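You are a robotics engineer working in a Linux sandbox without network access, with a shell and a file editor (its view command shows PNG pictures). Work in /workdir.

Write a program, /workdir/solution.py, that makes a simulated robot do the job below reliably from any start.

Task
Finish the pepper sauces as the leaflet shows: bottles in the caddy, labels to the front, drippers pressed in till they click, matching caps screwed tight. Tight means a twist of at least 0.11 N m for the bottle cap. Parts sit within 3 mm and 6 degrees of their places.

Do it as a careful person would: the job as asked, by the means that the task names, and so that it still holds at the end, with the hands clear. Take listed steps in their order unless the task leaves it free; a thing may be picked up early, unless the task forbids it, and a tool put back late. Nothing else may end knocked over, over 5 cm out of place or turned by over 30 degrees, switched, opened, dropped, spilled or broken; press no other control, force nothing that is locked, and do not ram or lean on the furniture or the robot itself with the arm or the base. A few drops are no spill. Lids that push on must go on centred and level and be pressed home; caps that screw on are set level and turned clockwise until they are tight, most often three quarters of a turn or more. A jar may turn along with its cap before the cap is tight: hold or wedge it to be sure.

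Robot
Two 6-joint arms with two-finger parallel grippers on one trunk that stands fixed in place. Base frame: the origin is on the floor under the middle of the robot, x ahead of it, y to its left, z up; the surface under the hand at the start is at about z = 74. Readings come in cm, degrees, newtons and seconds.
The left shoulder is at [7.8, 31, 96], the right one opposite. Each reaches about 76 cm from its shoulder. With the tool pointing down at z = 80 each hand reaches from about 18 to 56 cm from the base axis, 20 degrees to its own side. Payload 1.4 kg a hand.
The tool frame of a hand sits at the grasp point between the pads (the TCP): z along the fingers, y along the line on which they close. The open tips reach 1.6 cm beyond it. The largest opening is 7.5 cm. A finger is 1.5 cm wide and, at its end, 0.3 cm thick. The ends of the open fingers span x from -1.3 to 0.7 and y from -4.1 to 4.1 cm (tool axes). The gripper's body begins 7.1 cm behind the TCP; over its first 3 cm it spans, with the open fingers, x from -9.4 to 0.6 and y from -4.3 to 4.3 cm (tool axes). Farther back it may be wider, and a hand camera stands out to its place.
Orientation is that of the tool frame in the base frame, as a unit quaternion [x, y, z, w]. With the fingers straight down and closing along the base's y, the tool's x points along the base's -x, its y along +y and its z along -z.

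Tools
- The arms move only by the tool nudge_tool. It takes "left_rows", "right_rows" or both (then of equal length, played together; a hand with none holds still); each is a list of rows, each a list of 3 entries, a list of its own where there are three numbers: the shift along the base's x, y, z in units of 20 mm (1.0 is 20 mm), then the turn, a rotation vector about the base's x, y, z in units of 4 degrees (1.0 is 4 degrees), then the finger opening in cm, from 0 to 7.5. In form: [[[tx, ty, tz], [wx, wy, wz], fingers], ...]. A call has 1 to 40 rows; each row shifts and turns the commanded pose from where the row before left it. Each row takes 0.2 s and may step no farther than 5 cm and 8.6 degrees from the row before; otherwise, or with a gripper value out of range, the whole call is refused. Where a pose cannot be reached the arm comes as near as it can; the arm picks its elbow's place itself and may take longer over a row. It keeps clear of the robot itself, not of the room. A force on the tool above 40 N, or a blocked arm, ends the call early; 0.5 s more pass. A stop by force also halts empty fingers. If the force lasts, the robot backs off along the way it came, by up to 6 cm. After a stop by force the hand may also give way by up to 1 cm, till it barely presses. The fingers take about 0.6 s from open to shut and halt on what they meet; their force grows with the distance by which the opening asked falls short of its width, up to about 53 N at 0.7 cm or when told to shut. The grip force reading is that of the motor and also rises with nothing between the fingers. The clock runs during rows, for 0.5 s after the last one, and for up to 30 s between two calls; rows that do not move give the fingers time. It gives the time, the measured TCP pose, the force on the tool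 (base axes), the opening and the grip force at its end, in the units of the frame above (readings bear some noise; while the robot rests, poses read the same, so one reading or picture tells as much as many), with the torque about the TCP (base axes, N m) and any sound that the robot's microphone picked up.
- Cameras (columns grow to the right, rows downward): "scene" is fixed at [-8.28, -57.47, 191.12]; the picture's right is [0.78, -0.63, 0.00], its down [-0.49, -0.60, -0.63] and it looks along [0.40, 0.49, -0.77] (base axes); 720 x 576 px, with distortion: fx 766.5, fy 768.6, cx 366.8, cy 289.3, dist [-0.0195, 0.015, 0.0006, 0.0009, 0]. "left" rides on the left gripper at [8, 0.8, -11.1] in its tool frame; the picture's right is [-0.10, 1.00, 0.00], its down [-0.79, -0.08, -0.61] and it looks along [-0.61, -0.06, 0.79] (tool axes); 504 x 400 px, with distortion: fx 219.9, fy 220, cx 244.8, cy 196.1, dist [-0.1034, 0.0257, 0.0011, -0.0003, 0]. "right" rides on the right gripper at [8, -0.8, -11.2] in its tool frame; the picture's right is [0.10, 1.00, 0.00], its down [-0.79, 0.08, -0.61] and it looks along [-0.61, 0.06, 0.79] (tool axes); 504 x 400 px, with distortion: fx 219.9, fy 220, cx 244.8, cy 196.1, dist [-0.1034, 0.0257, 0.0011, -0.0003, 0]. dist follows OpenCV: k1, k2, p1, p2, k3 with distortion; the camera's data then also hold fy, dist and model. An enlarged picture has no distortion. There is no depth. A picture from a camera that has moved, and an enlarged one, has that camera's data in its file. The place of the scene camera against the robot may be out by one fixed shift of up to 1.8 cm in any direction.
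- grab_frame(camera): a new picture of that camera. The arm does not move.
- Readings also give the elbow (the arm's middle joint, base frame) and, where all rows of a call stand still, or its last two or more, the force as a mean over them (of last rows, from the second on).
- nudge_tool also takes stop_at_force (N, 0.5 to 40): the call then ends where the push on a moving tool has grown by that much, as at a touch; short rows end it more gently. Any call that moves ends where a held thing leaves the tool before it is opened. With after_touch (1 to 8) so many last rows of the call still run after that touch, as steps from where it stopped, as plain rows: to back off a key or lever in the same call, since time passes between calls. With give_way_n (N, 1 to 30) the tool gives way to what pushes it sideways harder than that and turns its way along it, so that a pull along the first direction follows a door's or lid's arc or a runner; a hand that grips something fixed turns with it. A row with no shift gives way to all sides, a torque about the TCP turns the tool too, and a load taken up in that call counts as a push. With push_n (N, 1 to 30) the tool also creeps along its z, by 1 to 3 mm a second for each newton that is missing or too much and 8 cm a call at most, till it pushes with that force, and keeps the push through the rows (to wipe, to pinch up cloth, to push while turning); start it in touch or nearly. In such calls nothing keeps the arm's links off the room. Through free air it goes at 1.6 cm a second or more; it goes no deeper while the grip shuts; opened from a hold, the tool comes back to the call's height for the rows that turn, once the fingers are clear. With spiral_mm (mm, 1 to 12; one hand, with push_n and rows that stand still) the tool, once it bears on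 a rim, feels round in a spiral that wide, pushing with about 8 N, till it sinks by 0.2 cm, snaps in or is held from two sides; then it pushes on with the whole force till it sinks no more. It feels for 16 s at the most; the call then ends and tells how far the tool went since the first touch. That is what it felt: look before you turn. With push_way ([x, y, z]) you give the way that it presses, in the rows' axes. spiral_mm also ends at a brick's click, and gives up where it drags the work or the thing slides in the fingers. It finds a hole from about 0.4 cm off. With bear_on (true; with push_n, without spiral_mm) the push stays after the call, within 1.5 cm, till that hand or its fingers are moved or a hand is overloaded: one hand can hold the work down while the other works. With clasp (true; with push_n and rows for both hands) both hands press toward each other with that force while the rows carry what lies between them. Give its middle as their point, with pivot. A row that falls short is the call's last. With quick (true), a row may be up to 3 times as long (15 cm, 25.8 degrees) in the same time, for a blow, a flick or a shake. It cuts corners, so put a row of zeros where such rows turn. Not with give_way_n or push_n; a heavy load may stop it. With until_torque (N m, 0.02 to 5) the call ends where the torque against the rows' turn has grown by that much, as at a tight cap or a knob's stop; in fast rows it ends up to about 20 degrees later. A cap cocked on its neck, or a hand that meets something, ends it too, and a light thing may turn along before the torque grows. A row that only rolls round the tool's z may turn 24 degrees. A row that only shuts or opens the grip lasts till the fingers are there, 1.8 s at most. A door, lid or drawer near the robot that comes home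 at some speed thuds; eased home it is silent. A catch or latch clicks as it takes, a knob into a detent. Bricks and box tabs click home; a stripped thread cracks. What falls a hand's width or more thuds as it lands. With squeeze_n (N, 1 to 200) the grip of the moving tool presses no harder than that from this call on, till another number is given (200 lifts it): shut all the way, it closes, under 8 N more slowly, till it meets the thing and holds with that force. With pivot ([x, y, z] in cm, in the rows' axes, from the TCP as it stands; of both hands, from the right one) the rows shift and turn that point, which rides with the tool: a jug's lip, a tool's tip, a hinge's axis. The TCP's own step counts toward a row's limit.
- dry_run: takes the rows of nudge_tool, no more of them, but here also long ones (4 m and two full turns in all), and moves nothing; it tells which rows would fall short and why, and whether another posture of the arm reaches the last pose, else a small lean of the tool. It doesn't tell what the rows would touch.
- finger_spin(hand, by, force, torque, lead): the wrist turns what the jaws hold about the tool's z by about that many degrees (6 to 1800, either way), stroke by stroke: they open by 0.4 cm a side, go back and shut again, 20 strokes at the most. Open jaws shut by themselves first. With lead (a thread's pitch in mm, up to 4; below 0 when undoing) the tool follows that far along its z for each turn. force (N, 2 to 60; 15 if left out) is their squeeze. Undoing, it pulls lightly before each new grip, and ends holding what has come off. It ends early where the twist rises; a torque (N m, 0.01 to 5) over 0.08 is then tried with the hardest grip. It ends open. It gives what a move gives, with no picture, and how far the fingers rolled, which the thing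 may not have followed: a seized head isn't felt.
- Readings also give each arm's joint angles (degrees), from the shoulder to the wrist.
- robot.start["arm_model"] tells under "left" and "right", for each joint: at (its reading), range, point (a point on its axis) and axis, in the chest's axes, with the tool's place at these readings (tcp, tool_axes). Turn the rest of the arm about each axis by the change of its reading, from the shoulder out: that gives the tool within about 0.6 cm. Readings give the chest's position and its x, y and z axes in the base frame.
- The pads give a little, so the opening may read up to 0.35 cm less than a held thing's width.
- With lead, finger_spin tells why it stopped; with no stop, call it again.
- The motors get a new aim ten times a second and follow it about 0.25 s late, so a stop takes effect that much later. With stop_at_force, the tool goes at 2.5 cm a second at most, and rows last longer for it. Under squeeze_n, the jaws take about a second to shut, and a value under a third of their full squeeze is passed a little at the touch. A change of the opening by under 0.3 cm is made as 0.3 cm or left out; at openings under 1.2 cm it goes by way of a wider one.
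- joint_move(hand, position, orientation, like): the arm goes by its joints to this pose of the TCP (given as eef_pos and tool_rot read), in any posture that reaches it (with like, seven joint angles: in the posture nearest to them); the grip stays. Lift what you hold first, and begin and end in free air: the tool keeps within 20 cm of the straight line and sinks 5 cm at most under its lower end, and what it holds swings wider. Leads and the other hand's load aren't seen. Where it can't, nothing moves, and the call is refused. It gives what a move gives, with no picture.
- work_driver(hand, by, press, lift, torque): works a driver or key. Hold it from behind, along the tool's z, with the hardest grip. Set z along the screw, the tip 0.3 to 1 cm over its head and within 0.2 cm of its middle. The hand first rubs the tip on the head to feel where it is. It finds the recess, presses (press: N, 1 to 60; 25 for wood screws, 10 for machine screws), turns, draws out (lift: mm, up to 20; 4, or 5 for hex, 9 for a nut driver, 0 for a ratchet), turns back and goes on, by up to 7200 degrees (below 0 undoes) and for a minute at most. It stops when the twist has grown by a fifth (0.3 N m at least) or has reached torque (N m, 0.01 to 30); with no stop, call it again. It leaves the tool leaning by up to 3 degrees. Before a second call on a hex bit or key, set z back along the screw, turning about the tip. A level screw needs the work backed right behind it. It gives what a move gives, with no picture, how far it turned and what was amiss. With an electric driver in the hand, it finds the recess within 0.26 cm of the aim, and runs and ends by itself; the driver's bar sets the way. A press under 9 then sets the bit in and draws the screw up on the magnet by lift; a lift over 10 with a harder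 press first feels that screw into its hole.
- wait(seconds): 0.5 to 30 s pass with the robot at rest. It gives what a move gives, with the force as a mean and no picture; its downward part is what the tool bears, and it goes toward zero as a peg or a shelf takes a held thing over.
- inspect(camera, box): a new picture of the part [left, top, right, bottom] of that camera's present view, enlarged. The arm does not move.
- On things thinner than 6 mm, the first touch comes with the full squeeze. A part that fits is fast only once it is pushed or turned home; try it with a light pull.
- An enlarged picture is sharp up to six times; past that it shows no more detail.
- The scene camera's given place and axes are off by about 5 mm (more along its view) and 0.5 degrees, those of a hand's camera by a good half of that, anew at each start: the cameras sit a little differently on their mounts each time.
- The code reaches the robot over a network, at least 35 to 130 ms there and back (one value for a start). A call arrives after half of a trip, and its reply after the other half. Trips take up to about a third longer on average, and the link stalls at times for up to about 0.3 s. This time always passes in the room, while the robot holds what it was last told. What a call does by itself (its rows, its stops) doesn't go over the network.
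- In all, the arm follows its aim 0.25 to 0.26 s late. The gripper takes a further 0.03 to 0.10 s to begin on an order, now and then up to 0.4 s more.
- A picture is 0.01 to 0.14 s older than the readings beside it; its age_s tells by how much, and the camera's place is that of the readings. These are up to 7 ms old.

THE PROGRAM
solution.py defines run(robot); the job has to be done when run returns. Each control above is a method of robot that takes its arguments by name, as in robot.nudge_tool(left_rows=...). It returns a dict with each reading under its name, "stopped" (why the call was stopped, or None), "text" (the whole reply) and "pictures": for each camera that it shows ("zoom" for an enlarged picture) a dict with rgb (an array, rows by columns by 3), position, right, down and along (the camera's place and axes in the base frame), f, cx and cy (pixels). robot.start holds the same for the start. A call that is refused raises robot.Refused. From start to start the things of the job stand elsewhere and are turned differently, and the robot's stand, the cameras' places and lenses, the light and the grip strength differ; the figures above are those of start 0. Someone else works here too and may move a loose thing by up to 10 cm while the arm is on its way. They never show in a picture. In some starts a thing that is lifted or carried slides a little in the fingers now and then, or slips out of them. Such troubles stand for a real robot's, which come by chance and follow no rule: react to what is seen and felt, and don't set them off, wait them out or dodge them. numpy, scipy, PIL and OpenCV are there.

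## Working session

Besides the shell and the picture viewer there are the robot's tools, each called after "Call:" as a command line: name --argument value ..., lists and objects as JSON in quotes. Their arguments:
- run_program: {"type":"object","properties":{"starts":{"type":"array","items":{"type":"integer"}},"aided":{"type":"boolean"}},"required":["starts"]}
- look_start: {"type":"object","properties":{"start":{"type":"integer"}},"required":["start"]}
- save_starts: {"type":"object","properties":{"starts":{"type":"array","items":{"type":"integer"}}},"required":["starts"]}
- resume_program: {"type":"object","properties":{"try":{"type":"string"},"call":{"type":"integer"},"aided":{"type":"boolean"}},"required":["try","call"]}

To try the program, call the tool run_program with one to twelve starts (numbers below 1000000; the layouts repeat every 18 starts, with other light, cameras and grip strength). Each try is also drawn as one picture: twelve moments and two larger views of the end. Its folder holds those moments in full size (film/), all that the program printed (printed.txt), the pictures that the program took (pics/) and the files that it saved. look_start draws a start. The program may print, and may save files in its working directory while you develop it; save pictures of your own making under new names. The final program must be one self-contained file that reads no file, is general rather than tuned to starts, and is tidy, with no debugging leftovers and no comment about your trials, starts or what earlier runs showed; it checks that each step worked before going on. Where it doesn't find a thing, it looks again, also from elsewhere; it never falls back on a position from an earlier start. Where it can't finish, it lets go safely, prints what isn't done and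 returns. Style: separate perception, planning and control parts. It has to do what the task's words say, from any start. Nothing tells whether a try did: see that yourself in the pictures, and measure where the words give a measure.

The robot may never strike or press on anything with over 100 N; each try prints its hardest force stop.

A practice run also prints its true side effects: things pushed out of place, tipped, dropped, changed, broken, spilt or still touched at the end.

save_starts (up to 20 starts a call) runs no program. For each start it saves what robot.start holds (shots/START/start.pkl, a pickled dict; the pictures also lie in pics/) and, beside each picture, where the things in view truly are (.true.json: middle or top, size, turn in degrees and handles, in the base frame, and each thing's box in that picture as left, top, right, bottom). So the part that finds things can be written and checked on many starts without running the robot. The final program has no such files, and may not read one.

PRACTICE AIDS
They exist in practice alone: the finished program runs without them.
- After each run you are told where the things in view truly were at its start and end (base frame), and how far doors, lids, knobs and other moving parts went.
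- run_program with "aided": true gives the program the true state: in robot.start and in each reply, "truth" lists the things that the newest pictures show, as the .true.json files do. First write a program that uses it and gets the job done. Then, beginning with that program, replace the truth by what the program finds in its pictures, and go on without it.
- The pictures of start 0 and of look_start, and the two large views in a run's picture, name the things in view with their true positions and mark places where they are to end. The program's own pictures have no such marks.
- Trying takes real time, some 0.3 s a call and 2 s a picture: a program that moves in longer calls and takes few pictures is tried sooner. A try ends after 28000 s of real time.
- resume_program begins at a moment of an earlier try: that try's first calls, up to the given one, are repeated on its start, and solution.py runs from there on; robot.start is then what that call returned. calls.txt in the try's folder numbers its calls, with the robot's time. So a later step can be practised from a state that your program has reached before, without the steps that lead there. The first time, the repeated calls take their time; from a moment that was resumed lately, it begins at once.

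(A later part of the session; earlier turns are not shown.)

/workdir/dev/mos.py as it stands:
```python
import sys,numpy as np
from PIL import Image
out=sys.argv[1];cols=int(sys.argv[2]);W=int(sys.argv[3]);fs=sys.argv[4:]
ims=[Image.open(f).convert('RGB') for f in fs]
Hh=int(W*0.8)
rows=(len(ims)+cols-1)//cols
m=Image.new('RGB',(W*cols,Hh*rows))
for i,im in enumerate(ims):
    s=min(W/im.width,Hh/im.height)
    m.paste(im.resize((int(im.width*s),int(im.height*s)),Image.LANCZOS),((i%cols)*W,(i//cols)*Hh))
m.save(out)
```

```bash
cd /workdir/dev; ls -la . src ../runs; cat src/a_geometry.py src/b_perception.py
```

```text
.:
total 100
drwxr-xr-x 3 agent agent  4096 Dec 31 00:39 .
drwxr-xr-x 7 agent agent  4096 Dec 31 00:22 ..
-rw-r--r-- 1 agent agent  1136 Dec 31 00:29 an2.py
-rw-r--r-- 1 agent agent  1809 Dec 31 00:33 an3.py
-rw-r--r-- 1 agent agent  1556 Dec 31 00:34 an4.py
-rw-r--r-- 1 agent agent 10777 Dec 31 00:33 cad.pkl
-rw-r--r-- 1 agent agent  3061 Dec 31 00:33 cal.py
-rw-r--r-- 1 agent agent  1796 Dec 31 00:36 col.py
-rw-r--r-- 1 agent agent   798 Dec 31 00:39 dbg.py
-rw-r--r-- 1 agent agent  1159 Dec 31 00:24 e1.py
-rw-r--r-- 1 agent agent  1762 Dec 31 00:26 e2.py
-rw-r--r-- 1 agent agent  1253 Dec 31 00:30 e3.py
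-rw-r--r-- 1 agent agent  2517 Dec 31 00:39 e4.py
-rw-r--r-- 1 agent agent  1626 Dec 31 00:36 fing.py
-rw-r--r-- 1 agent agent  7890 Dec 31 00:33 fit0.py
-rw-r--r-- 1 agent agent  1097 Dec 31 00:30 geo.py
-rw-r--r-- 1 agent agent  1705 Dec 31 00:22 kin.py
-rw-r--r-- 1 agent agent  2048 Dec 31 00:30 mini.py
-rw-r--r-- 1 agent agent   418 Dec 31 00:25 mos.py
-rw-r--r-- 1 agent agent  1135 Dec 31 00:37 plat.py
-rw-r--r-- 1 agent agent   591 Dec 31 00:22 reach.py
drwxr-xr-x 2 agent agent  4096 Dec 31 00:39 src

../runs:
total 32
drwxr-xr-x 8 agent agent 4096 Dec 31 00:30 .
drwxr-xr-x 7 agent agent 4096 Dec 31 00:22 ..
drwxr-xr-x 4 agent agent 4096 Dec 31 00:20 002_start7
drwxr-xr-x 4 agent agent 4096 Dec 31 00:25 003_start16
drwxr-xr-x 4 agent agent 4096 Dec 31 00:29 004_start16
drwxr-xr-x 4 agent agent 4096 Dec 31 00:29 004_start34
drwxr-xr-x 4 agent agent 4096 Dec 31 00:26 004_start6
drwxr-xr-x 4 agent agent 4096 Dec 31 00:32 005_start16

src:
total 44
drwxr-xr-x 2 agent agent  4096 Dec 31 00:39 .
drwxr-xr-x 3 agent agent  4096 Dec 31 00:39 ..
-rw-r--r-- 1 agent agent  7204 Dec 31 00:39 a_geometry.py
-rw-r--r-- 1 agent agent 11683 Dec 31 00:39 b_perception.py
-rw-r--r-- 1 agent agent  2640 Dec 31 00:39 c_planning.py
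-rw-r--r-- 1 agent agent 10185 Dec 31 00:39 d_control.py
"""Finish the pepper sauce set: bottles into the caddy, drippers pressed in, caps screwed tight.

Lengths are in cm and angles in degrees. A pose is a 4 x 4 matrix in the base frame.
The file has five parts: geometry, perception, planning, control and the job itself.
"""
import itertools

import cv2
import numpy as np
from numpy.linalg import inv, norm
from scipy.ndimage import gaussian_filter1d
from scipy.spatial.transform import Rotation

# ======================================================================================
# Geometry: poses and the shapes of the parts and of the hand
# ======================================================================================

TABLE = 74.0
UP = np.array([0.0, 0.0, 1.0])
COLOURS = ("green", "yellow", "red")    # left to right, as on the leaflet and the caddy's strip
POCKET_PITCH, POCKET_FLOOR, CADDY_TOP = 7.5, 1.0, 4.0
BOTTLE_TOP, CAP_TOP, REST_TOP, REST_PITCH = 11.8, 3.5, 1.6, 5.0
PLUG, FLANGE, SPOUT = 0.8, 0.92, 1.71   # a dripper's frame lies on the underside of its flange
FINGERTIP = 1.6


def turn(vector):
    return Rotation.from_rotvec(np.array(vector, float), degrees=True).as_matrix()


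def turn_of(matrix):
    return Rotation.from_matrix(matrix[:3, :3]).as_rotvec(degrees=True)


def pose(position=(0, 0, 0), rotation=None):
    result = np.eye(4)
    result[:3, 3] = position
    if rotation is not None:
        result[:3, :3] = rotation
    return result


def upright(x, y, yaw=0.0, z=TABLE):
    return pose((x, y, z), turn([0, 0, yaw]))


def apply(frame, points):
    return np.asarray(points, float) @ frame[:3, :3].T + frame[:3, 3]


def shifted(frame, shift):
    return pose(shift) @ frame


def wrap(angle, period=360.0):
    return (angle + period / 2) % period - period / 2


def bearing(vector):
    return np.degrees(np.arctan2(vector[1], vector[0]))


def yaw_of(frame):
    return bearing(frame[:3, 0])


def tilt_of(frame):
    return np.degrees(np.arccos(np.clip(frame[2, 2], -1, 1)))


def apart(a, b):
    return norm(a[:2, 3] - b[:2, 3])


def hand_pose(position, heading, tilt=0.0):
    """The fingers point down, then swing forward by `tilt`; the camera trails the heading."""
    return pose(position, turn([0, 0, heading]) @ turn([0, -tilt, 0]) @ np.diag([-1.0, 1.0, -1.0]))


def heading_of(hand):
    return bearing(hand[:3, 1]) - 90.0


class Loft:
    """A solid through level sections, each a rounded rectangle.

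    A section is (z, half length, half width, corner radius, mark[, x, y]). Its mark tells how its
    rim shows in a picture: 1 as a crease, 0 only in silhouette, -1 not dependably.
    """

    def __init__(self, sections, at=(0, 0), hole=False):
        table = np.array([(*row, 0, 0)[:7] for row in sections], float)
        table[:, 5:] += at
        self.table, self.hole, self.sharp = table, hole, table[:, 3].max() == 0
        count = 1 if self.sharp else 9
        angles = np.concatenate([np.linspace(0, np.pi / 2, count) + k * np.pi / 2 for k in range(4)])
        signs = np.repeat([[1, 1], [-1, 1], [-1, -1], [1, -1]], count, 0)
        outward = np.c_[np.cos(angles), np.sin(angles)]
        self.rings = np.array([np.c_[signs * [a - r + 1e-4, b - r + 1e-4] + r * outward + [x, y],
                                     np.full(len(angles), z)] for z, a, b, r, _, x, y in table])
        self.next = np.roll(self.rings, -1, 1)
        self.normals = np.cross(self.next[1:] - self.rings[:-1], self.rings[1:] - self.next[:-1])

    def depth(self, points):
        """How far points lie inside the solid; negative outside."""
        z, table = points[..., 2], self.table
        a, b, r, x, y = (np.interp(z, table[:, 0], table[:, k]) for k in (1, 2, 3, 5, 6))
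        dx, dy = np.abs(points[..., 0] - x) - a + r, np.abs(points[..., 1] - y) - b + r
        side = r - np.hypot(np.maximum(dx, 0), np.maximum(dy, 0)) - np.minimum(np.maximum(dx, dy), 0)
        return np.minimum(side, np.minimum(z - table[0, 0], table[-1, 0] - z + self.hole))

    def edges(self, eye):
        """Starts and ends of the silhouette and crease segments, seen from `eye`."""
        facing = np.einsum("ijk,ijk->ij", self.normals, eye - self.rings[:-1]) > 0
        row = np.ones((1, facing.shape[1]), bool)
        faces = np.vstack([row & (eye[2] < self.table[0, 0]), facing, row & (eye[2] > self.table[-1, 0])])
        mark = self.table[:, 4:5]
        rim = ((faces[:-1] != faces[1:]) & (mark >= 0)) | ((faces[:-1] | faces[1:]) & (mark > 0))
        before = np.roll(facing, 1, 1)
        side = (facing | before) if self.sharp else (facing != before)
        if self.hole:
            rim, side = row & (mark > 0), side & False
        return (np.vstack([self.rings[rim], self.rings[:-1][side]]),
                np.vstack([self.next[rim], self.rings[1:][side]]))


class Shape:
    """A union of lofts, less the lofts that are holes."""

    def __init__(self, *lofts):
        self.lofts = lofts
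        self.solids = [loft for loft in lofts if not loft.hole]
        self.corners = np.vstack([loft.rings.reshape(-1, 3) for loft in self.solids])
        self.middle = (self.corners.min(0) + self.corners.max(0)) / 2
        self.radius = norm(self.corners - self.middle, axis=1).max()

    def depth(self, points):
        depth = np.max([loft.depth(points) for loft in self.solids], 0)
        for loft in self.lofts:
            if loft.hole:
                depth = np.minimum(depth, -loft.depth(points))
        return depth

    def edges(self, eye):
        starts, ends = zip(*(loft.edges(eye) for loft in self.lofts))
        return np.vstack(starts), np.vstack(ends)


def circle(z, radius, mark=0):
    return z, radius, radius, radius, mark


def dripper_head(at=(0, 0), z=0.0):
    return (Loft([circle(z, 1.0), circle(z + FLANGE, 1.0, 1)], at),
            Loft([circle(z + FLANGE, 0.47, -1), circle(z + SPOUT, 0.31, 1)], at),
            Loft([circle(z + SPOUT - 0.2, 0.11), circle(z + SPOUT, 0.11, 1)], at, hole=True))


def hand_shape(opening):
    """The two fingers and the gripper's body, in the tool frame."""
    profile = ((-7.5, -9.4, 2.2), (-5.2, -6.0, 2.2), (-3.0, -3.5, 1.3), (-1.3, -2.2, 0.6), (1.6, -0.35, 0.25))
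    fingers = [Loft([(z, (0.58 - back) / 2, thick / 2, 0, 0, (0.58 + back) / 2, sign * (opening + thick) / 2)
                     for z, back, thick in profile]) for sign in (-1, 1)]
    return Shape(*fingers, Loft([(-11.0, 3.6, 5.6, 0, 0, -5.2, 0), (-5.8, 3.0, 5.6, 0, 0, -4.6, 0)]))


CADDY = Shape(Loft([(0, 11.8, 4.0, 0, -1), (CADDY_TOP, 11.8, 4.0, 0, 1)]),
              *(Loft([(POCKET_FLOOR, 2.07, 2.07, 0, 0), (3.77, 2.07, 2.07, 0, 1), (CADDY_TOP, 2.25, 2.25, 0, 1)],
                     (k * POCKET_PITCH, 0), hole=True) for k in (-1, 0, 1)))
NECK = Shape(Loft([circle(9.0, 1.13, -1), circle(10.44, 1.13, 1), circle(BOTTLE_TOP, 1.13, 1)]),
             Loft([circle(11.0, 0.65), circle(BOTTLE_TOP, 0.65, 1)], hole=True))
BOTTLE = Shape(Loft([(0, 2.0, 2.0, 0.45, 0), (7.8, 2.0, 2.0, 0.45, 0), (9.48, 0.79, 0.79, 0.17, -1)]), *NECK.lofts)
CAP = Shape(Loft([circle(0, 1.495), circle(3.33, 1.495, 1), circle(CAP_TOP, 1.35, 1)]))
DRIPPER = Shape(*dripper_head())
REST = Shape(Loft([(0, 7.5, 2.0, 0, -1), (REST_TOP, 7.5, 2.0, 0, 1)]))


# ======================================================================================
# Perception: colour masks, coarse matching and edge fitting of the known shapes
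# ======================================================================================

USUAL_WOOD = np.array([0.15, 0.26, 5.12])


def chroma(rgb):
    """Log red over green, log green over blue, and log brightness."""
    log = np.log(cv2.GaussianBlur(rgb, (0, 0), 0.8).astype(np.float32) + 8)
    return np.dstack([log[..., 0] - log[..., 1], log[..., 1] - log[..., 2], log.mean(2)])


def camera_pose(picture):
    axes = np.array([picture["right"], picture["down"], picture["along"]]).T
    return pose(picture["position"], Rotation.from_matrix(axes).as_matrix())


class View:
    """A picture without distortion and the pose of its camera. Colours count from the table's wood."""

    def __init__(self, picture, frame, wood=USUAL_WOOD):
        self.rgb, self.frame = np.ascontiguousarray(picture["rgb"]), frame
        self.f, self.centre = float(picture["f"]), np.array([picture["cx"], picture["cy"]], float)
        self.size = np.array(self.rgb.shape[1::-1])
        self.blind = np.zeros(self.rgb.shape[:2], np.uint8)
        if "dist" in picture:
            lens = np.array([[self.f, 0, self.centre[0]], [0, self.f, self.centre[1]], [0, 0, 1]])
            raw = lens.copy()
            raw[1, 1] = picture.get("fy", self.f)
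            self.rgb = cv2.undistort(self.rgb, raw, np.asarray(picture["dist"], float), None, lens)
        self.log = np.log(self.rgb.astype(np.float32) + 20)
        self.tint = chroma(self.rgb) - np.asarray(wood, np.float32)

    @property
    def eye(self):
        return self.frame[:3, 3]

    def project(self, points):
        local = (np.asarray(points) - self.eye) @ self.frame[:3, :3]
        return self.f * local[..., :2] / np.maximum(local[..., 2:], 0.5) + self.centre

    def ray(self, pixels):
        flat = (np.asarray(pixels, float) - self.centre) / self.f
        return np.concatenate([flat, np.ones(flat.shape[:-1] + (1,))], -1) @ self.frame[:3, :3].T

    def on_level(self, pixels, z):
        ray = self.ray(pixels)
        return self.eye + ray * (z - self.eye[2]) / np.minimum(ray[..., 2:], -1e-3)

    def lookup(self, image, points):
        """The image's values at points in space, and which of the points are in open view."""
        pixels = np.rint(self.project(points)).astype(int)
        inside = ((pixels >= 3) & (pixels < self.size - 3)).all(-1)
        x, y = np.moveaxis(np.clip(pixels, 0, self.size - 1), -1, 0)
        return image[y, x], inside & (self.blind[y, x] == 0)

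    def silhouette(self, shape, frame):
        image = np.zeros(self.blind.shape, np.uint8)
        for loft in shape.solids:
            rings = np.clip(self.project(apply(frame, loft.rings)), -5000, 5000)
            for band in zip(rings[:-1], rings[1:]):
                cv2.fillConvexPoly(image, cv2.convexHull(np.rint(np.vstack(band)).astype(np.int32)), 1)
        return image

    def mask(self, colour):
        a, b, light = np.moveaxis(self.tint, 2, 0)
        if colour == "green":
            return (a < -0.19) & (b > -0.08) & (a < b - 0.3)
        if colour == "yellow":
            return (a > -0.15) & (a < 0.36) & (b > 0.28) & (b > 1.8 * a + 0.12)
        if colour == "red":
            return (a > 0.33) & (b < 0.9 * a - 0.27)
        if colour == "brown":
            return (a > 0.09) & (a < 0.55) & (b > 0.9 * a - 0.27) & (b < 1.2 * a + 0.07)
        if colour == "white":
            return (a < -0.03) & (a > -0.25) & (b < -0.07) & (light > -0.75)
        if colour == "wood":
            return (np.abs(a - 0.01) < 0.08) & (b > -0.1) & (b < 0.2) & (light > -0.9)
        return (light < -0.7) & (a < 0.1) & (b < 0.1)       # the robot's black


def wood_colour(view):
    """The table's colour for this camera, from the stretch of it in front of the robot."""
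    grid = np.stack(np.meshgrid(np.arange(30, 60.0), np.arange(-40, 40.0), [TABLE]), -1).reshape(-1, 3)
    tint, seen = view.lookup(view.tint, grid)
    wood = tint[seen & (np.abs(tint[:, 0]) < 0.15) & (np.abs(tint[:, 1] - 0.03) < 0.16) & (tint[:, 2] > -0.8)]
    return USUAL_WOOD + (np.median(wood, 0) if len(wood) > 40 else 0)


def visible_edges(view, shape, frame, others, spacing=4.0):
    """Points along the shape's edges that nothing hides, with the edges' directions."""
    eye = apply(inv(frame), view.eye)
    starts, ends = shape.edges(eye)
    lengths = norm(view.project(apply(frame, ends)) - view.project(apply(frame, starts)), axis=1).clip(1e-6, 2000)
    run = np.r_[0, np.cumsum(lengths)]
    at = np.arange(spacing / 2, run[-1], spacing)
    index = np.searchsorted(run, at) - 1
    along = (ends - starts)[index]
    points = starts[index] + along * ((at - run[index]) / lengths[index])[:, None]
    shown = view.lookup(view.blind, apply(frame, points))[1]
    points, along = points[shown], along[shown]
    toward = (eye - points) / norm(eye - points, axis=1, keepdims=True)
    sight = points[:, None] + toward[:, None] * np.r_[0, np.geomspace(0.1, 14, 30)][:, None]
    hidden = (shape.depth(sight) > 0.03).any(1)
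    for other, other_frame in others:
        hidden |= (other.depth(apply(inv(other_frame) @ frame, sight)) > 0.03).any(1)
    return points[~hidden], along[~hidden] / norm(along[~hidden], axis=1, keepdims=True)


def edge_peaks(view, pixels, normals, reach):
    """Offsets and strengths of the picture's edges across each of the given points."""
    steps = np.arange(-reach - 3, reach + 4.0)
    tangents = normals[:, ::-1] * [1, -1]
    grid = (pixels[:, None, None] + normals[:, None, None] * steps[:, None, None]
            + tangents[:, None, None] * np.arange(-2.0, 3.0)[:, None]).astype(np.float32).reshape(len(pixels), -1, 2)
    profile = cv2.remap(view.log, grid[..., 0], grid[..., 1], cv2.INTER_LINEAR, borderMode=cv2.BORDER_REPLICATE)
    slope = gaussian_filter1d(profile.reshape(len(pixels), -1, 5, 3).mean(2), 1.0, 1, order=1, mode="nearest")
    grey = slope.mean(2, keepdims=True)
    strength = np.sqrt(grey[..., 0] ** 2 + 3 * ((slope - grey) ** 2).sum(2))
    before, here, after = strength[:, 2:-4], strength[:, 3:-3], strength[:, 4:-2]
    offsets = steps[3:-3] + 0.5 * (before - after) / np.minimum(before - 2 * here + after, -1e-6)
    return offsets, np.where((here > before) & (here >= after) & (here > 0.012), here, 0)


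class Fit:
    """A fitted pose, with the share and the number of the edge points that the picture bears out."""

    def __init__(self, frame, share=0.0, count=0, spread=None):
        self.frame, self.share, self.count = frame, share, count
        self.spread = np.full(6, 9.0) if spread is None else spread


def fit_edges(view, shape, guess, slack, reaches=(8, 5, 3, 3), others=()):
    """Move the shape till its edges lie on the picture's. `slack` is the doubt in the guess:
    three shifts and three turns, in the shape's own axes."""
    axes = np.kron(np.eye(2), guess[:3, :3])
    prior = axes @ np.diag(np.r_[slack[:3], np.radians(slack[3:])] ** -2.0) @ axes.T
    frame = guess
    for reach in reaches:
        points, along = visible_edges(view, shape, frame, others)
        if len(points) < 10:
            return Fit(frame)
        pixels = view.project(apply(frame, points))
        tangents = view.project(apply(frame, points + 0.01 * along)) - pixels
        normals = tangents[:, ::-1] * [1, -1] / (norm(tangents, axis=1, keepdims=True) + 1e-12)
        offsets, strengths = edge_peaks(view, pixels, normals, reach)
        for width in np.geomspace(0.6 * reach, max(0.25 * reach, 0.7), 4):
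            world, middle = apply(frame, points), apply(frame, shape.middle)
            gaps = offsets - ((view.project(world) - pixels) * normals).sum(1, keepdims=True)
            votes = np.sqrt(np.minimum(strengths / 0.08, 1)) * np.exp(-0.5 * (gaps / width) ** 2)
            best = np.arange(len(points)), votes.argmax(1)
            gap, vote = gaps[best], votes[best]
            local = (world - view.eye) @ view.frame[:3, :3]
            pull = np.c_[normals, -(normals * local[:, :2]).sum(1) / local[:, 2]] * view.f / local[:, 2:]
            pull = pull @ view.frame[:3, :3].T
            jacobian = np.c_[pull, np.cross(world - middle, pull)]
            weighted = jacobian.T * vote / (2 * width) ** 2
            back = np.r_[apply(guess, shape.middle) - middle, np.radians(turn_of(guess @ inv(frame)))]
            normal = weighted @ jacobian + prior
            step = np.linalg.solve(normal, weighted @ gap + prior @ back)
            rotation = turn(np.degrees(step[3:])) @ frame[:3, :3]
            frame = pose(middle + step[:3] - rotation @ shape.middle, rotation)
    good = (vote > 0.1) & (np.abs(gap) < 1.3)
    spread = np.sqrt(np.diag(inv(normal)))
    return Fit(frame, good.mean(), good.sum(), np.r_[spread[:3], np.degrees(spread[3:])])


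def match_mask(view, shape, guess, mask, radius, others=()):
    """Slide the shape over its level, by up to `radius`, to where its silhouette best covers the
    mask and its surroundings do not. Gives the pose and a score from -1 to 1."""
    middle = apply(guess, shape.middle)
    per_cm = view.f / max(norm(middle - view.eye), 1.0)
    evidence = np.where(view.blind > 0, 0, 2.0 * mask - 1).astype(np.float32)
    inside = view.silhouette(shape, guess)
    for other, other_frame in others:
        if norm(apply(other_frame, other.middle) - view.eye) < norm(middle - view.eye):
            evidence[view.silhouette(other, other_frame) > 0] = 0
    scale = min(1.0, 7.0 / per_cm * max(1.0, 3.0 / shape.radius))
    evidence, inside = (cv2.resize(image.astype(np.float32), None, fx=scale, fy=scale, interpolation=cv2.INTER_AREA)
                        for image in (evidence, inside))
    if inside.sum() < 6:
        return guess, -1.0
    band = 2 * max(2, int(0.25 * np.sqrt(inside.sum()) ** 0.85)) + 1
    around = cv2.dilate(inside, np.ones((band, band))) - inside
    kernel = 0.6 * inside / inside.sum() - 0.4 * around / max(around.sum(), 1)
    x, y, w, h = cv2.boundingRect((kernel != 0).astype(np.uint8))
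    pad = int(radius * per_cm * scale) + 1
    window = cv2.copyMakeBorder(evidence, pad, pad, pad, pad, cv2.BORDER_CONSTANT)[y:y + h + 2 * pad, x:x + w + 2 * pad]
    _, score, _, where = cv2.minMaxLoc(cv2.matchTemplate(window, kernel[y:y + h, x:x + w], cv2.TM_CCORR))
    moved = view.on_level(view.project(middle) + (np.array(where) - pad) / scale, middle[2])
    return shifted(guess, moved - middle), score


def fingertip_rays(view, tips):
    """The directions in which the two open fingertips are seen, or None against a dark background."""
    rays = []
    for tip in view.project(tips):
        half = int(view.f * 0.06)
        left, top = np.rint(tip - half).astype(int)
        light = view.tint[max(top, 0):top + 2 * half, max(left, 0):left + 2 * half, 2]
        if light.shape != (2 * half, 2 * half):
            return None
        dark, bright = np.percentile(light[-half // 2:], 8), np.median(light[:half])
        level = np.log((np.exp(dark) + np.exp(bright)) / 2)
        _, labels, stats, _ = cv2.connectedComponentsWithStats((light < min(level, dark + 0.6)).astype(np.uint8))
        finger = np.bincount(labels[-1], minlength=2)[1:].argmax() + 1
        if bright - dark < 0.7 or finger >= len(stats) or stats[finger, cv2.CC_STAT_TOP] < 3:
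            return None
        rows, columns = np.nonzero(labels == finger)
        apex = rows <= rows.min() + view.f * 0.004
        if np.ptp(columns[apex]) > view.f * 0.025:
            return None
        rays.append(view.ray([left + columns[apex].mean(), top + rows.min() - 0.5]))
    return rays
```

```bash
cd /workdir/dev; cat src/c_planning.py src/d_control.py dbg.py e4.py
```

```text
# ======================================================================================
# Planning: what the arms can reach, and ways that keep clear of things
# ======================================================================================

JOINTS = [0, 1, 3, 4, 5, 6]     # the arm model lists a seventh joint, which is fixed


class Kinematics:
    """One arm's joints, built from the robot's own model."""

    def __init__(self, model, chest):
        self.rest = np.array(model["at"])[JOINTS]
        self.low, self.high = np.array(model["range"])[JOINTS].T
        self.points = apply(chest, np.array(model["point"])[JOINTS])
        axes = np.array(model["axis"])[JOINTS] @ chest[:3, :3].T
        self.axes = axes / norm(axes, axis=1, keepdims=True)
        self.tool = chest @ pose(model["tcp"], Rotation.from_matrix(np.array(model["tool_axes"]).T).as_matrix())
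        self.shoulder = self.points[0]

    def forward(self, joints):
        """The tool's pose, and its shift and turn per degree of each joint."""
        rotation, shift, points, axes = np.eye(3), np.zeros(3), [], []
        for point, axis, own in zip(self.points, self.axes, turn(self.axes * (joints - self.rest)[:, None])):
            points.append(rotation @ point + shift)
            axes.append(rotation @ axis)
            shift, rotation = shift + rotation @ (point - own @ point), rotation @ own
        tool = pose(shift, rotation) @ self.tool
        return tool, np.vstack([np.radians(np.cross(axes, tool[:3, 3] - points)).T, np.transpose(axes)])

    def inverse(self, target, seed=None):
        """Joints for a pose, or None where it is out of reach."""
        joints, scale = (self.rest if seed is None else seed), np.array([1, 1, 1, 0.35, 0.35, 0.35])
        for _ in range(30):
            tool, jacobian = self.forward(joints)
            error = scale * np.r_[target[:3, 3] - tool[:3, 3], turn_of(target @ inv(tool))]
            if norm(error) < 0.003:
                return joints
            jacobian = jacobian * scale[:, None]
            step = np.linalg.solve(jacobian.T @ jacobian + 1e-4 * np.eye(6), jacobian.T @ error)
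            joints = np.clip(joints + step * min(1.0, 25 / np.abs(step).max()), self.low, self.high)
        return None

    def margin(self, joints):
        """Degrees left to the nearest joint limit; a nearly straight elbow counts as one."""
        if joints is None:
            return -90.0
        return min((joints - self.low).min(), (self.high - joints).min(), joints[2] - self.low[2] - 12)

    def radial(self, point):
        return bearing(np.asarray(point)[:2] - self.shoulder[:2])


# ======================================================================================
# Control: moving the soft arms, and their cameras
# ======================================================================================

FRICTION = np.array([0.35, 1.3, 0.9, 0.7, 0.5, 0.7])    # degrees that an aim leads before a joint follows
SLIP = np.array([0.08, 0.3, 0.25, 0.1, 0.06, 0.1])      # how unevenly it follows then
OPEN = 7.5


class Arm:
    """One arm. Its readings are off by a lean and a height that it learns from what its camera sees."""

    def __init__(self, robot, side):
        start = robot.start
        self.robot, self.side = robot, side
        chest = pose(start["chest position"], np.array(start["chest axes"]).T)
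        self.kinematics = Kinematics(start["arm_model"][side], chest)
        self.joints, self.lead = self.kinematics.rest, np.zeros(6)
        self.error, self.doubt = np.zeros(4), np.diag([2.5, 2.5, 3.0, 0.8]) ** 2
        self.opening, self.sounds = OPEN, ""
        self.take(start)
        picture = start["pictures"][side]
        self.given_mount = self.mount = inv(self.kinematics.tool) @ camera_pose(picture)
        self.lens = picture["f"], np.array([picture["cx"], picture["cy"]]), np.array(picture["rgb"].shape[1::-1])
        self.wood = wood_colour(View(picture, camera_pose(picture)))
        self.calibrated = False

    # ---- readings ----

    def take(self, reply):
        side = self.side
        self.width, self.stopped = reply[side + "_grip_width"], reply["stopped"]
        self.force = np.array(reply.get(side + "_mean force", reply[side + "_force"]))
        self.torque = np.array(reply[side + "_torque"])
        self.text = reply["text"]
        self.note_pose(pose(reply[side + "_eef_pos"], Rotation.from_quat(reply[side + "_tool_rot"]).as_matrix()),
                       np.array(reply[side + "_joint angles"])[JOINTS])

    def note_pose(self, read, seed):
        joints = self.kinematics.inverse(read, seed)
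        joints = seed if joints is None else joints
        self.lead = self.lead - (joints - self.joints)
        self.read, self.joints = read, joints

    def lean_terms(self, tool):
        """The tool's turn for each of the errors: about the arm's radius, across it, and in roll."""
        return np.c_[turn([0, 0, self.kinematics.radial(apply(tool, [-4.5, 0, -16]))])[:, :2], tool[:3, 2]]

    def corrected(self, tool, sign=1):
        lean = turn(sign * self.lean_terms(tool) @ self.error[:3])
        return pose(tool[:3, 3] + sign * self.error[3] * UP, lean @ tool[:3, :3])

    @property
    def pose(self):
        return self.corrected(self.read)

    def solve(self, target, seed=None):
        return self.kinematics.inverse(self.corrected(target, -1), seed)

    def learn(self, fit, level):
        """Refine the errors from a thing that truly stands upright at `level`; gives its pose anew."""
        in_hand = inv(self.pose) @ fit.frame
        terms, lever = self.lean_terms(self.read), fit.frame[:3, 3] - self.pose[:3, 3]
        rows = np.zeros((3, 4))
        rows[:2, :3] = terms[:2]
        rows[2] = np.r_[np.radians(np.cross(terms.T, lever))[:, 2], 1]
        seen = np.r_[np.degrees(np.cross(fit.frame[:3, 2], UP))[:2], level - fit.frame[2, 3]]
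        noise = np.diag(np.r_[0.4 + 2 * fit.spread[3:5], 0.15 + 2 * fit.spread[2]] ** 2)
        self.doubt = self.doubt + np.diag([0.3, 0.3, 0.05, 0.12]) ** 2
        gain = self.doubt @ rows.T @ inv(rows @ self.doubt @ rows.T + noise)
        self.error, self.doubt = self.error + gain @ seen, self.doubt - gain @ rows @ self.doubt
        return self.pose @ in_hand

    # ---- pictures ----

    def view(self, points=None, border=1.0):
        """A picture enlarged round the points, with the hand's own parts marked as blind."""
        f, centre, size = self.lens
        low, high = np.zeros(2), size * [1.0, 0.8]
        if points is not None:
            local = apply(inv(self.pose @ self.mount), points)
            depth = np.maximum(local[:, 2:], 3.0)
            pixels, pad = f * local[:, :2] / depth + centre, f * border / depth
            half = np.maximum(((pixels + pad).max(0) - (pixels - pad).min(0)) / 2, 30)
            middle = ((pixels + pad).max(0) + (pixels - pad).min(0)) / 2
            half = np.minimum(half, size / 2)
            middle = np.clip(middle, half, size - half)
            low, high = middle - half, middle + half
        picture = self.robot.inspect(camera=self.side, box=np.r_[low, high].tolist())["pictures"]["zoom"]
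        self.note_pose(camera_pose(picture) @ inv(self.given_mount), self.joints)
        view = View(picture, self.pose @ self.mount, self.wood)
        grow = 2 * int(view.f * (0.004 if self.calibrated else 0.025) + 2) + 1
        view.blind = cv2.dilate(view.silhouette(hand_shape(self.width), self.pose), np.ones((grow, grow), np.uint8))
        return view

    def calibrate(self):
        """Find where the camera truly sits on the hand, from the tips of the open fingers."""
        tips = apply(self.pose, [[0.52, sign * (self.width / 2 + 0.11), FINGERTIP] for sign in (-1, 1)])
        rays = fingertip_rays(self.view(tips, 1.5), tips)
        if rays is not None:
            across = [np.eye(3) - np.outer(ray, ray) / (ray @ ray) for ray in rays]
            eye = np.linalg.solve(sum(across), sum(a @ tip for a, tip in zip(across, tips)))
            miss = norm(across[0] @ (eye - tips[0]))
            place = apply(inv(self.pose), eye)
            if miss < 0.08 and norm(place - self.given_mount[:3, 3]) < 1.2:
                self.mount, self.calibrated = pose(place, self.mount[:3, :3]), True
        return self.calibrated

    # ---- moves ----

    def send(self, aims, still=2, **options):
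        """Lead the joints through the aims, one row each."""
        self.lead = np.clip(self.lead, -1.3 * FRICTION, 1.3 * FRICTION)
        poses = [self.kinematics.forward(aim)[0] for aim in [self.joints + self.lead, *aims]]
        rows = []
        for a, b in zip(poses, poses[1:]):
            shift, spin = b[:3, 3] - a[:3, 3], turn_of(b @ inv(a))
            parts = int(max(norm(shift) / 4.9, norm(spin) / 8.5)) + 1
            rows += [[(shift / parts / 2).tolist(), (spin / parts / 4).tolist(), self.opening]] * parts
        rows += [[[0, 0, 0], [0, 0, 0], self.opening]] * still
        if aims:
            self.lead = aims[-1] - self.joints
        for first in range(0, len(rows), 40):
            self.take(self.robot.nudge_tool(**{self.side + "_rows": rows[first:first + 40]}, **options))
            if self.stopped:
                self.lead = np.zeros(6)
                break
        return not self.stopped

    def follow(self, path, **options):
        """Go through joint positions, each aim leading by the friction that its joint has to overcome."""
        aims, last, sense = [], self.joints, np.clip(self.lead / FRICTION, -1, 1)
        for joints in path:
            moving = np.abs(joints - last) > 0.6 * SLIP
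            sense, last = np.where(moving, np.sign(joints - last), sense), np.where(moving, joints, last)
            aims.append(joints + sense * FRICTION)
        return self.send(aims, **options)

    def line(self, target, step=2.5, **options):
        """Go straight to a pose, with gentle ends."""
        start = self.pose
        spin = turn_of(target @ inv(start))
        count = int(1.4 * max(norm(target[:3, 3] - start[:3, 3]) / step, norm(spin) / 7.0)) + 1
        path, joints = [], self.joints
        for share in np.arange(1, count + 1) / count:
            share -= 0.4 * np.sin(2 * np.pi * share) / (2 * np.pi)
            between = pose(start[:3, 3] * (1 - share) + target[:3, 3] * share, turn(spin * share) @ start[:3, :3])
            joints = self.solve(between, joints)
            if joints is None:
                return False
            path.append(joints)
        return self.follow(path, **options)

    def miss(self, target, point):
        """How far a point riding on the tool, and the tool's turn, are from their target."""
        return apply(target, point) - apply(self.pose, point), turn_of(target @ inv(self.pose))

    def trim(self, target, point=(0, 0, 0), height=0.25):
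        """One fine step. Shoulder and elbow stick and slip, so the wrist does what it can without them.
        `height` is how much an error in height counts beside one across."""
        shift, spin = self.miss(target, point)
        jacobian = self.kinematics.forward(self.joints)[1]
        jacobian[:3] += np.radians(np.cross(jacobian[3:].T, self.pose[:3, :3] @ point)).T
        weights = np.array([1, 1, height, 0.045, 0.045, 0.045])
        jacobian, wanted = jacobian * weights[:, None], np.r_[shift, spin] * weights
        choices = []
        for used in itertools.product((False, True), repeat=4):
            used = np.array([*used[:3], True, True, used[3]])
            step = np.zeros(6)
            step[used] = np.linalg.lstsq(jacobian[:, used], wanted, rcond=None)[0]
            cost = norm(jacobian @ step - wanted) ** 2 + norm(jacobian * SLIP * used) ** 2
            choices.append((cost, step))
        step = min(choices, key=lambda choice: choice[0])[1]
        step[np.abs(step) < 0.5 * SLIP] = 0
        idle = np.clip(self.lead, -0.6 * FRICTION, 0.6 * FRICTION)
        pressing = np.maximum(FRICTION, np.minimum(self.lead * np.sign(step), 1.3 * FRICTION))
        return self.send([self.joints + step + np.where(step == 0, idle, np.sign(step) * pressing)], still=1)

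    def settle(self, target, point=(0, 0, 0), across=0.08, height=0.25, tries=5):
        """Trim till the readings put the point within `across` sideways and `height` up or down."""
        for _ in range(tries):
            shift, spin = self.miss(target, point)
            if norm(shift[:2]) < across and abs(shift[2]) < height and norm(spin) < 2.0:
                return True
            if not self.trim(target, point, across / height):
                break
        return False

    def grip(self, opening, squeeze=None):
        self.opening = float(opening)
        self.send([], still=3, **({} if squeeze is None else {"squeeze_n": squeeze}))
        return self.width


import pickle as _pk, time as _time
from PIL import Image as _Im
np.set_printoptions(precision=2,suppress=True,linewidth=200)
_n=[0]
def show(view,items,name):
    im=view.rgb.copy()
    edge=cv2.morphologyEx(view.blind,cv2.MORPH_GRADIENT,np.ones((2,2),np.uint8))>0
    im[edge]=(90,90,255)
    for it in items:
        sh,T=it[:2]
        P=visible_edges(view,sh,T,it[2] if len(it)>2 else ())[0]
        for p in view.project(apply(T,P)): cv2.circle(im,(int(round(p[0])),int(round(p[1]))),0,(0,255,255),-1)
    _n[0]+=1
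    cv2.putText(im,f'{_n[0]} {name}',(4,14),0,0.5,(255,255,255),1)
    _Im.fromarray(im).save(f'v{_n[0]:03d}_{name}.png')
def keep(view,name,**kw):
    _pk.dump(dict(rgb=view.rgb,f=view.f,centre=view.centre,frame=view.frame,blind=view.blind,**kw),open(f'k_{name}.pkl','wb'))

def truth(robot,name,near,cam='scene'):
    T=robot.grab_frame(camera=cam)['truth']
    c=[t for t in T if t['name']==name]
    t=min(c,key=lambda t:norm(np.array(t['centre'][:2])-near[:2])) if c else None
    return t
def tp(t): return upright(t['centre'][0],t['centre'][1],t['yaw'],t['foot_top_z'][0])
def look(arm,shape,guess,colour,name,level=TABLE,radius=4,others=(),border=3):
    v=arm.view(apply(guess,shape.corners),border)
    g,sc=match_mask(v,shape,guess,v.mask(colour),radius,others)
    f=fit_edges(v,shape,g,np.array([1,1,1,3,3,6.]),(12,8,5,3,3),others)
    show(v,[(shape,f.frame,others)],name)
    T=arm.learn(f,level) if f.share>0.6 else f.frame
    print(name,'score %.2f share %.2f'%(sc,f.share),f.count,'at',T[:3,3],'yaw %.1f tilt %.1f'%(yaw_of(T),tilt_of(T)),'spread',f.spread,'err',arm.error)
    return T
def go(arm,T,point=(0,0,0),**kw):
    ok=arm.line(T,**kw); m0=arm.miss(T,point); s=arm.settle(T,point); m=arm.miss(T,point)
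    print('  go',ok,s,*m0,'->',*m,arm.stopped or '')
def run(robot):
    L=Arm(robot,'left');R=Arm(robot,'right')
    tr=robot.start['truth']
    cad=tp([t for t in tr if t['name']=='sauce caddy'][0])
    print(robot.dry_run(right_rows=[[[0,0,-3],[0,0,0],7.5],[[-10,0,0],[0,0,0],7.5],[[30,0,0],[0,0,0],7.5]])['text'])
    go(R,hand_pose([28,-30,96],0,0))
    for a in (L,R): print(a.calibrate(),a.mount[:3,3]-a.given_mount[:3,3])
    b=upright(43.4,32.8,-161)
    go(L,hand_pose([41,32,93],19,15))
    b=look(L,BOTTLE,b,'yellow','b')
    g=hand_pose([0,0,6.8],180,15)
    go(L,shifted(b@g,[0,0,7.5]))
    b=look(L,BOTTLE,b,'yellow','b')
    go(L,b@g)
    b=look(L,BOTTLE,b,'yellow','b',radius=1,border=1)
    print('in hand',(inv(L.pose)@b@g)[:3,3],turn_of(inv(L.pose)@b@g))
    print(L.grip(0,30)); print(L.text)
    go(L,shifted(b@g,[0,0,6]))
    held=inv(g)
    def inhand(held,name):
        v=L.view(apply(L.pose@held,BOTTLE.corners),1); f=fit_edges(v,BOTTLE,L.pose@held,np.array([.3,.3,.3,3,3,2.])); show(v,[(BOTTLE,f.frame)],name)
        h=inv(L.pose)@f.frame; print(name,f.share,f.count,(inv(held)@h)[:3,3],turn_of(inv(held)@h),f.spread,L.width); keep(v,name,T=f.frame); return h
    held=inhand(held,'held')
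    print(truth(robot,'pepper sauce bottle',b[:3,3],'left'))
    go(L,shifted(b@g,[0,0,14]))
    tgt=lambda up: cad@pose([0,0,CADDY_TOP+up])@inv(held)
    a=L.pose; e=tgt(10)
    go(L,hand_pose((a[:3,3]+e[:3,3])/2,55,15))
    print(L.kinematics.margin(L.solve(e)))
    go(L,hand_pose(e[:3,3],30,15))
    v=L.view(); show(v,[(CADDY,cad)],'wide')
```

Call:
run_program --starts '[16]' --aided true

```text
start 16: the program ran to its end; ended at 40 s after 33 calls; force stops 0; side effects: ps yellow bottle is still touched; picture: runs/006_start16/film.png
truly, at the start (base frame, cm): sauce caddy middle [32.9, -1.3, 76.0], turned -83.0 degrees; pepper sauce bottle middle [44.8, 16.2, 79.9], turned 134.0 degrees; pepper sauce bottle middle [43.4, 32.8, 79.9], turned -161.0 degrees; pepper sauce bottle middle [23.2, 14.4, 79.9], turned -98.0 degrees; dripper middle [26.9, -20.2, 76.0], turned -75.0 degrees; bottle cap middle [50.7, -29.3, 75.7], turned -90.0 degrees; dripper middle [28.2, -25.0, 76.0], turned -75.0 degrees; bottle cap middle [50.1, -16.6, 75.7], turned -84.0 degrees; dripper middle [29.5, -29.8, 76.0], turned -75.0 degrees; bottle cap middle [38.0, -32.9, 75.7], turned -113.0 degrees; dripper rest middle [28.2, -25.0, 74.8], turned -75.0 degrees; measuring cup middle [25.0, -61.0, 93.6], turned -90.0 degrees; leaflet middle [66.6, -22.0, 87.3], turned 90.0 degrees; rice jar middle [36.5, -63.0, 99.2], turned -80.0 degrees
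truly, at the end (base frame, cm): sauce caddy middle [32.9, -1.3, 76.0], turned -83.0 degrees; pepper sauce bottle middle [44.8, 16.2, 79.9], turned 134.0 degrees; pepper sauce bottle middle [32.5, -0.7, 93.7], turned -151.0 degrees; pepper sauce bottle middle [23.2, 14.4, 79.9], turned -98.0 degrees; dripper middle [26.9, -20.2, 76.0], turned -75.0 degrees; bottle cap middle [50.7, -29.3, 75.7], turned -90.0 degrees; dripper middle [28.2, -25.0, 76.0], turned -75.0 degrees; bottle cap middle [50.1, -16.6, 75.7], turned -84.0 degrees; dripper middle [29.5, -29.8, 76.0], turned -75.0 degrees; bottle cap middle [38.0, -32.9, 75.7], turned -113.0 degrees; dripper rest middle [28.2, -25.0, 74.8], turned -75.0 degrees; measuring cup middle [25.0, -61.0, 93.6], turned -90.0 degrees; rice jar middle [36.5, -63.0, 99.2], turned -80.0 degrees; leaflet middle [66.6, -22.0, 87.3], turned 90.0 degrees; leaflet middle [65.6, 26.9, 87.3], turned -90.0 degrees
2: the arm would meet the robot's body; short by 1.6 cm and 0.0 degrees; no clear posture reaches the last pose from here)
  go True True [-0.06 -0.12 -0.03] [-0.23  0.23 -0.23] -> [ 0.07  0.   -0.03] [ 0.23  0.   -0.23] 
True [-0.47 -0.06  0.88]
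True [-0.24 -0.22  0.33]
  go True True [ 0.05 -0.04  0.39] [ 0.11 -0.43  0.2 ] -> [0.02 0.04 0.05] [0.4  0.09 0.01] 
b score 0.58 share 0.91 193 at [44.44 33.23 73.93] yaw -159.5 tilt 0.2 spread [0.04 0.02 0.07 0.13 0.18 0.58] err [-0.85  1.24 -0.19  0.61]
  go True True [0.02 0.07 0.21] [-0.03 -0.38  0.01] -> [0.02 0.07 0.21] [-0.03 -0.38  0.01] 
b score 0.63 share 0.89 204 at [44.21 33.18 74.  ] yaw -159.8 tilt 0.1 spread [0.03 0.01 0.05 0.13 0.16 0.55] err [-0.92  1.39 -0.16  0.62]
  go True False [0.22 0.04 0.22] [ 0.15 -0.71  0.05] -> [ 0.09 -0.06  0.29] [-0.17 -0.31  0.14] 
b score 0.71 share 0.56 157 at [44.32 33.17 73.85] yaw -160.8 tilt 2.0 spread [0.02 0.01 0.02 0.12 0.2  0.64] err [-0.92  1.39 -0.16  0.62]
in hand [-0.03 -0.14 -0.15] [ 0.39 -2.01  0.83]
3.97
clock: 22.0
left_eef_pos: [44.02, 33.27, 79.85]
left_tool_rot: [-0.171, 0.975, 0.032, 0.138]
left_force: [0.8, -0.4, 2.0]
left_mean force: [-0.06, -0.31, 1.05]
left_torque: [-0.12, 0.05, 0.06]
left_grip_width: 3.97
left_gripper_force: 29.3
left_joint angles: [-4.3, 30.2, 0.0, 109.0, 25.3, 95.2, 14.9]
left_elbow: [21.19, 31.09, 118.79]
right_eef_pos: [27.96, -30.02, 96.03]
right_tool_rot: [-0.002, 1.0, -0.002, 0.001]
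right_force: [1.0, -0.6, 0.4]
right_mean force: [0.68, 0.2, -0.09]
right_torque: [-0.04, 0.0, 0.0]
right_grip_width: 7.5
right_gripper_force: 0.0
right_joint angles: [0.1, -1.7, 0.0, 110.7, 70.9, 90.2, -0.1]
right_elbow: [7.19, -30.0, 122.39]
left joints allow a turn about the tool's z of: [140.0, -100.0]
chest position: [-0.01, 0.01, 95.99]
chest axes: [[1.0, 0.0, 0.0], [0.0, 1.0, 0.0], [0.0, 0.0, 1.0]]
  go True False [ 0.5  -0.06  0.41] [ 0.02 -1.04  0.06] -> [ 0.11 -0.04 -0.02] [0.16 0.17 0.09] 
held 0.6401673640167364 153 [-0.47  0.16 -0.01] [0.61 2.49 0.42] [0.03 0.01 0.02 0.1  0.2  0.67] 3.97
{'name': 'pepper sauce bottle', 'centre': [43.3, 32.9, 85.9], 'size': [4.0, 4.0, 11.8], 'yaw': -162.0, 'tilt': 2, 'foot_top_z': [79.9, 91.9]}
  go True True [-0.05 -0.11  0.36] [-0.1  -0.35  0.05] -> [ 0.06  0.   -0.  ] [ 0.33 -0.05  0.  ] 
  go True True [ 0.   -0.03  0.17] [-1.47 -0.69  0.04] -> [ 0.   -0.03  0.17] [-1.47 -0.69  0.04] 
-90.0
  go True True [-0.06 -0.22  0.17] [-1.27 -0.03  0.22] -> [-0.03 -0.06  0.17] [-0.83 -0.26  0.03]
```

```bash
cd /workdir; ls runs/006_start16; python3 dev/mos.py /tmp/m.png 3 504 runs/006_start16/v0*.png; head -5 runs/006_start16/printed.txt
```

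```text
calls.txt
film
film.png
k_held.pkl
pics
printed.txt
solution.py
v001_b.png
v002_b.png
v003_b.png
v004_held.png
v005_wide.png
right hand would fall short: row 2, 3 (row 2: the arm would meet the robot's body; short by 1.6 cm and 0.0 degrees; no clear posture reaches the last pose from here)
  go True True [-0.06 -0.12 -0.03] [-0.23  0.23 -0.23] -> [ 0.07  0.   -0.03] [ 0.23  0.   -0.23] 
True [-0.47 -0.06  0.88]
True [-0.24 -0.22  0.33]
  go True True [ 0.05 -0.04  0.39] [ 0.11 -0.43  0.2 ] -> [0.02 0.04 0.05] [0.4  0.09 0.01] 
```

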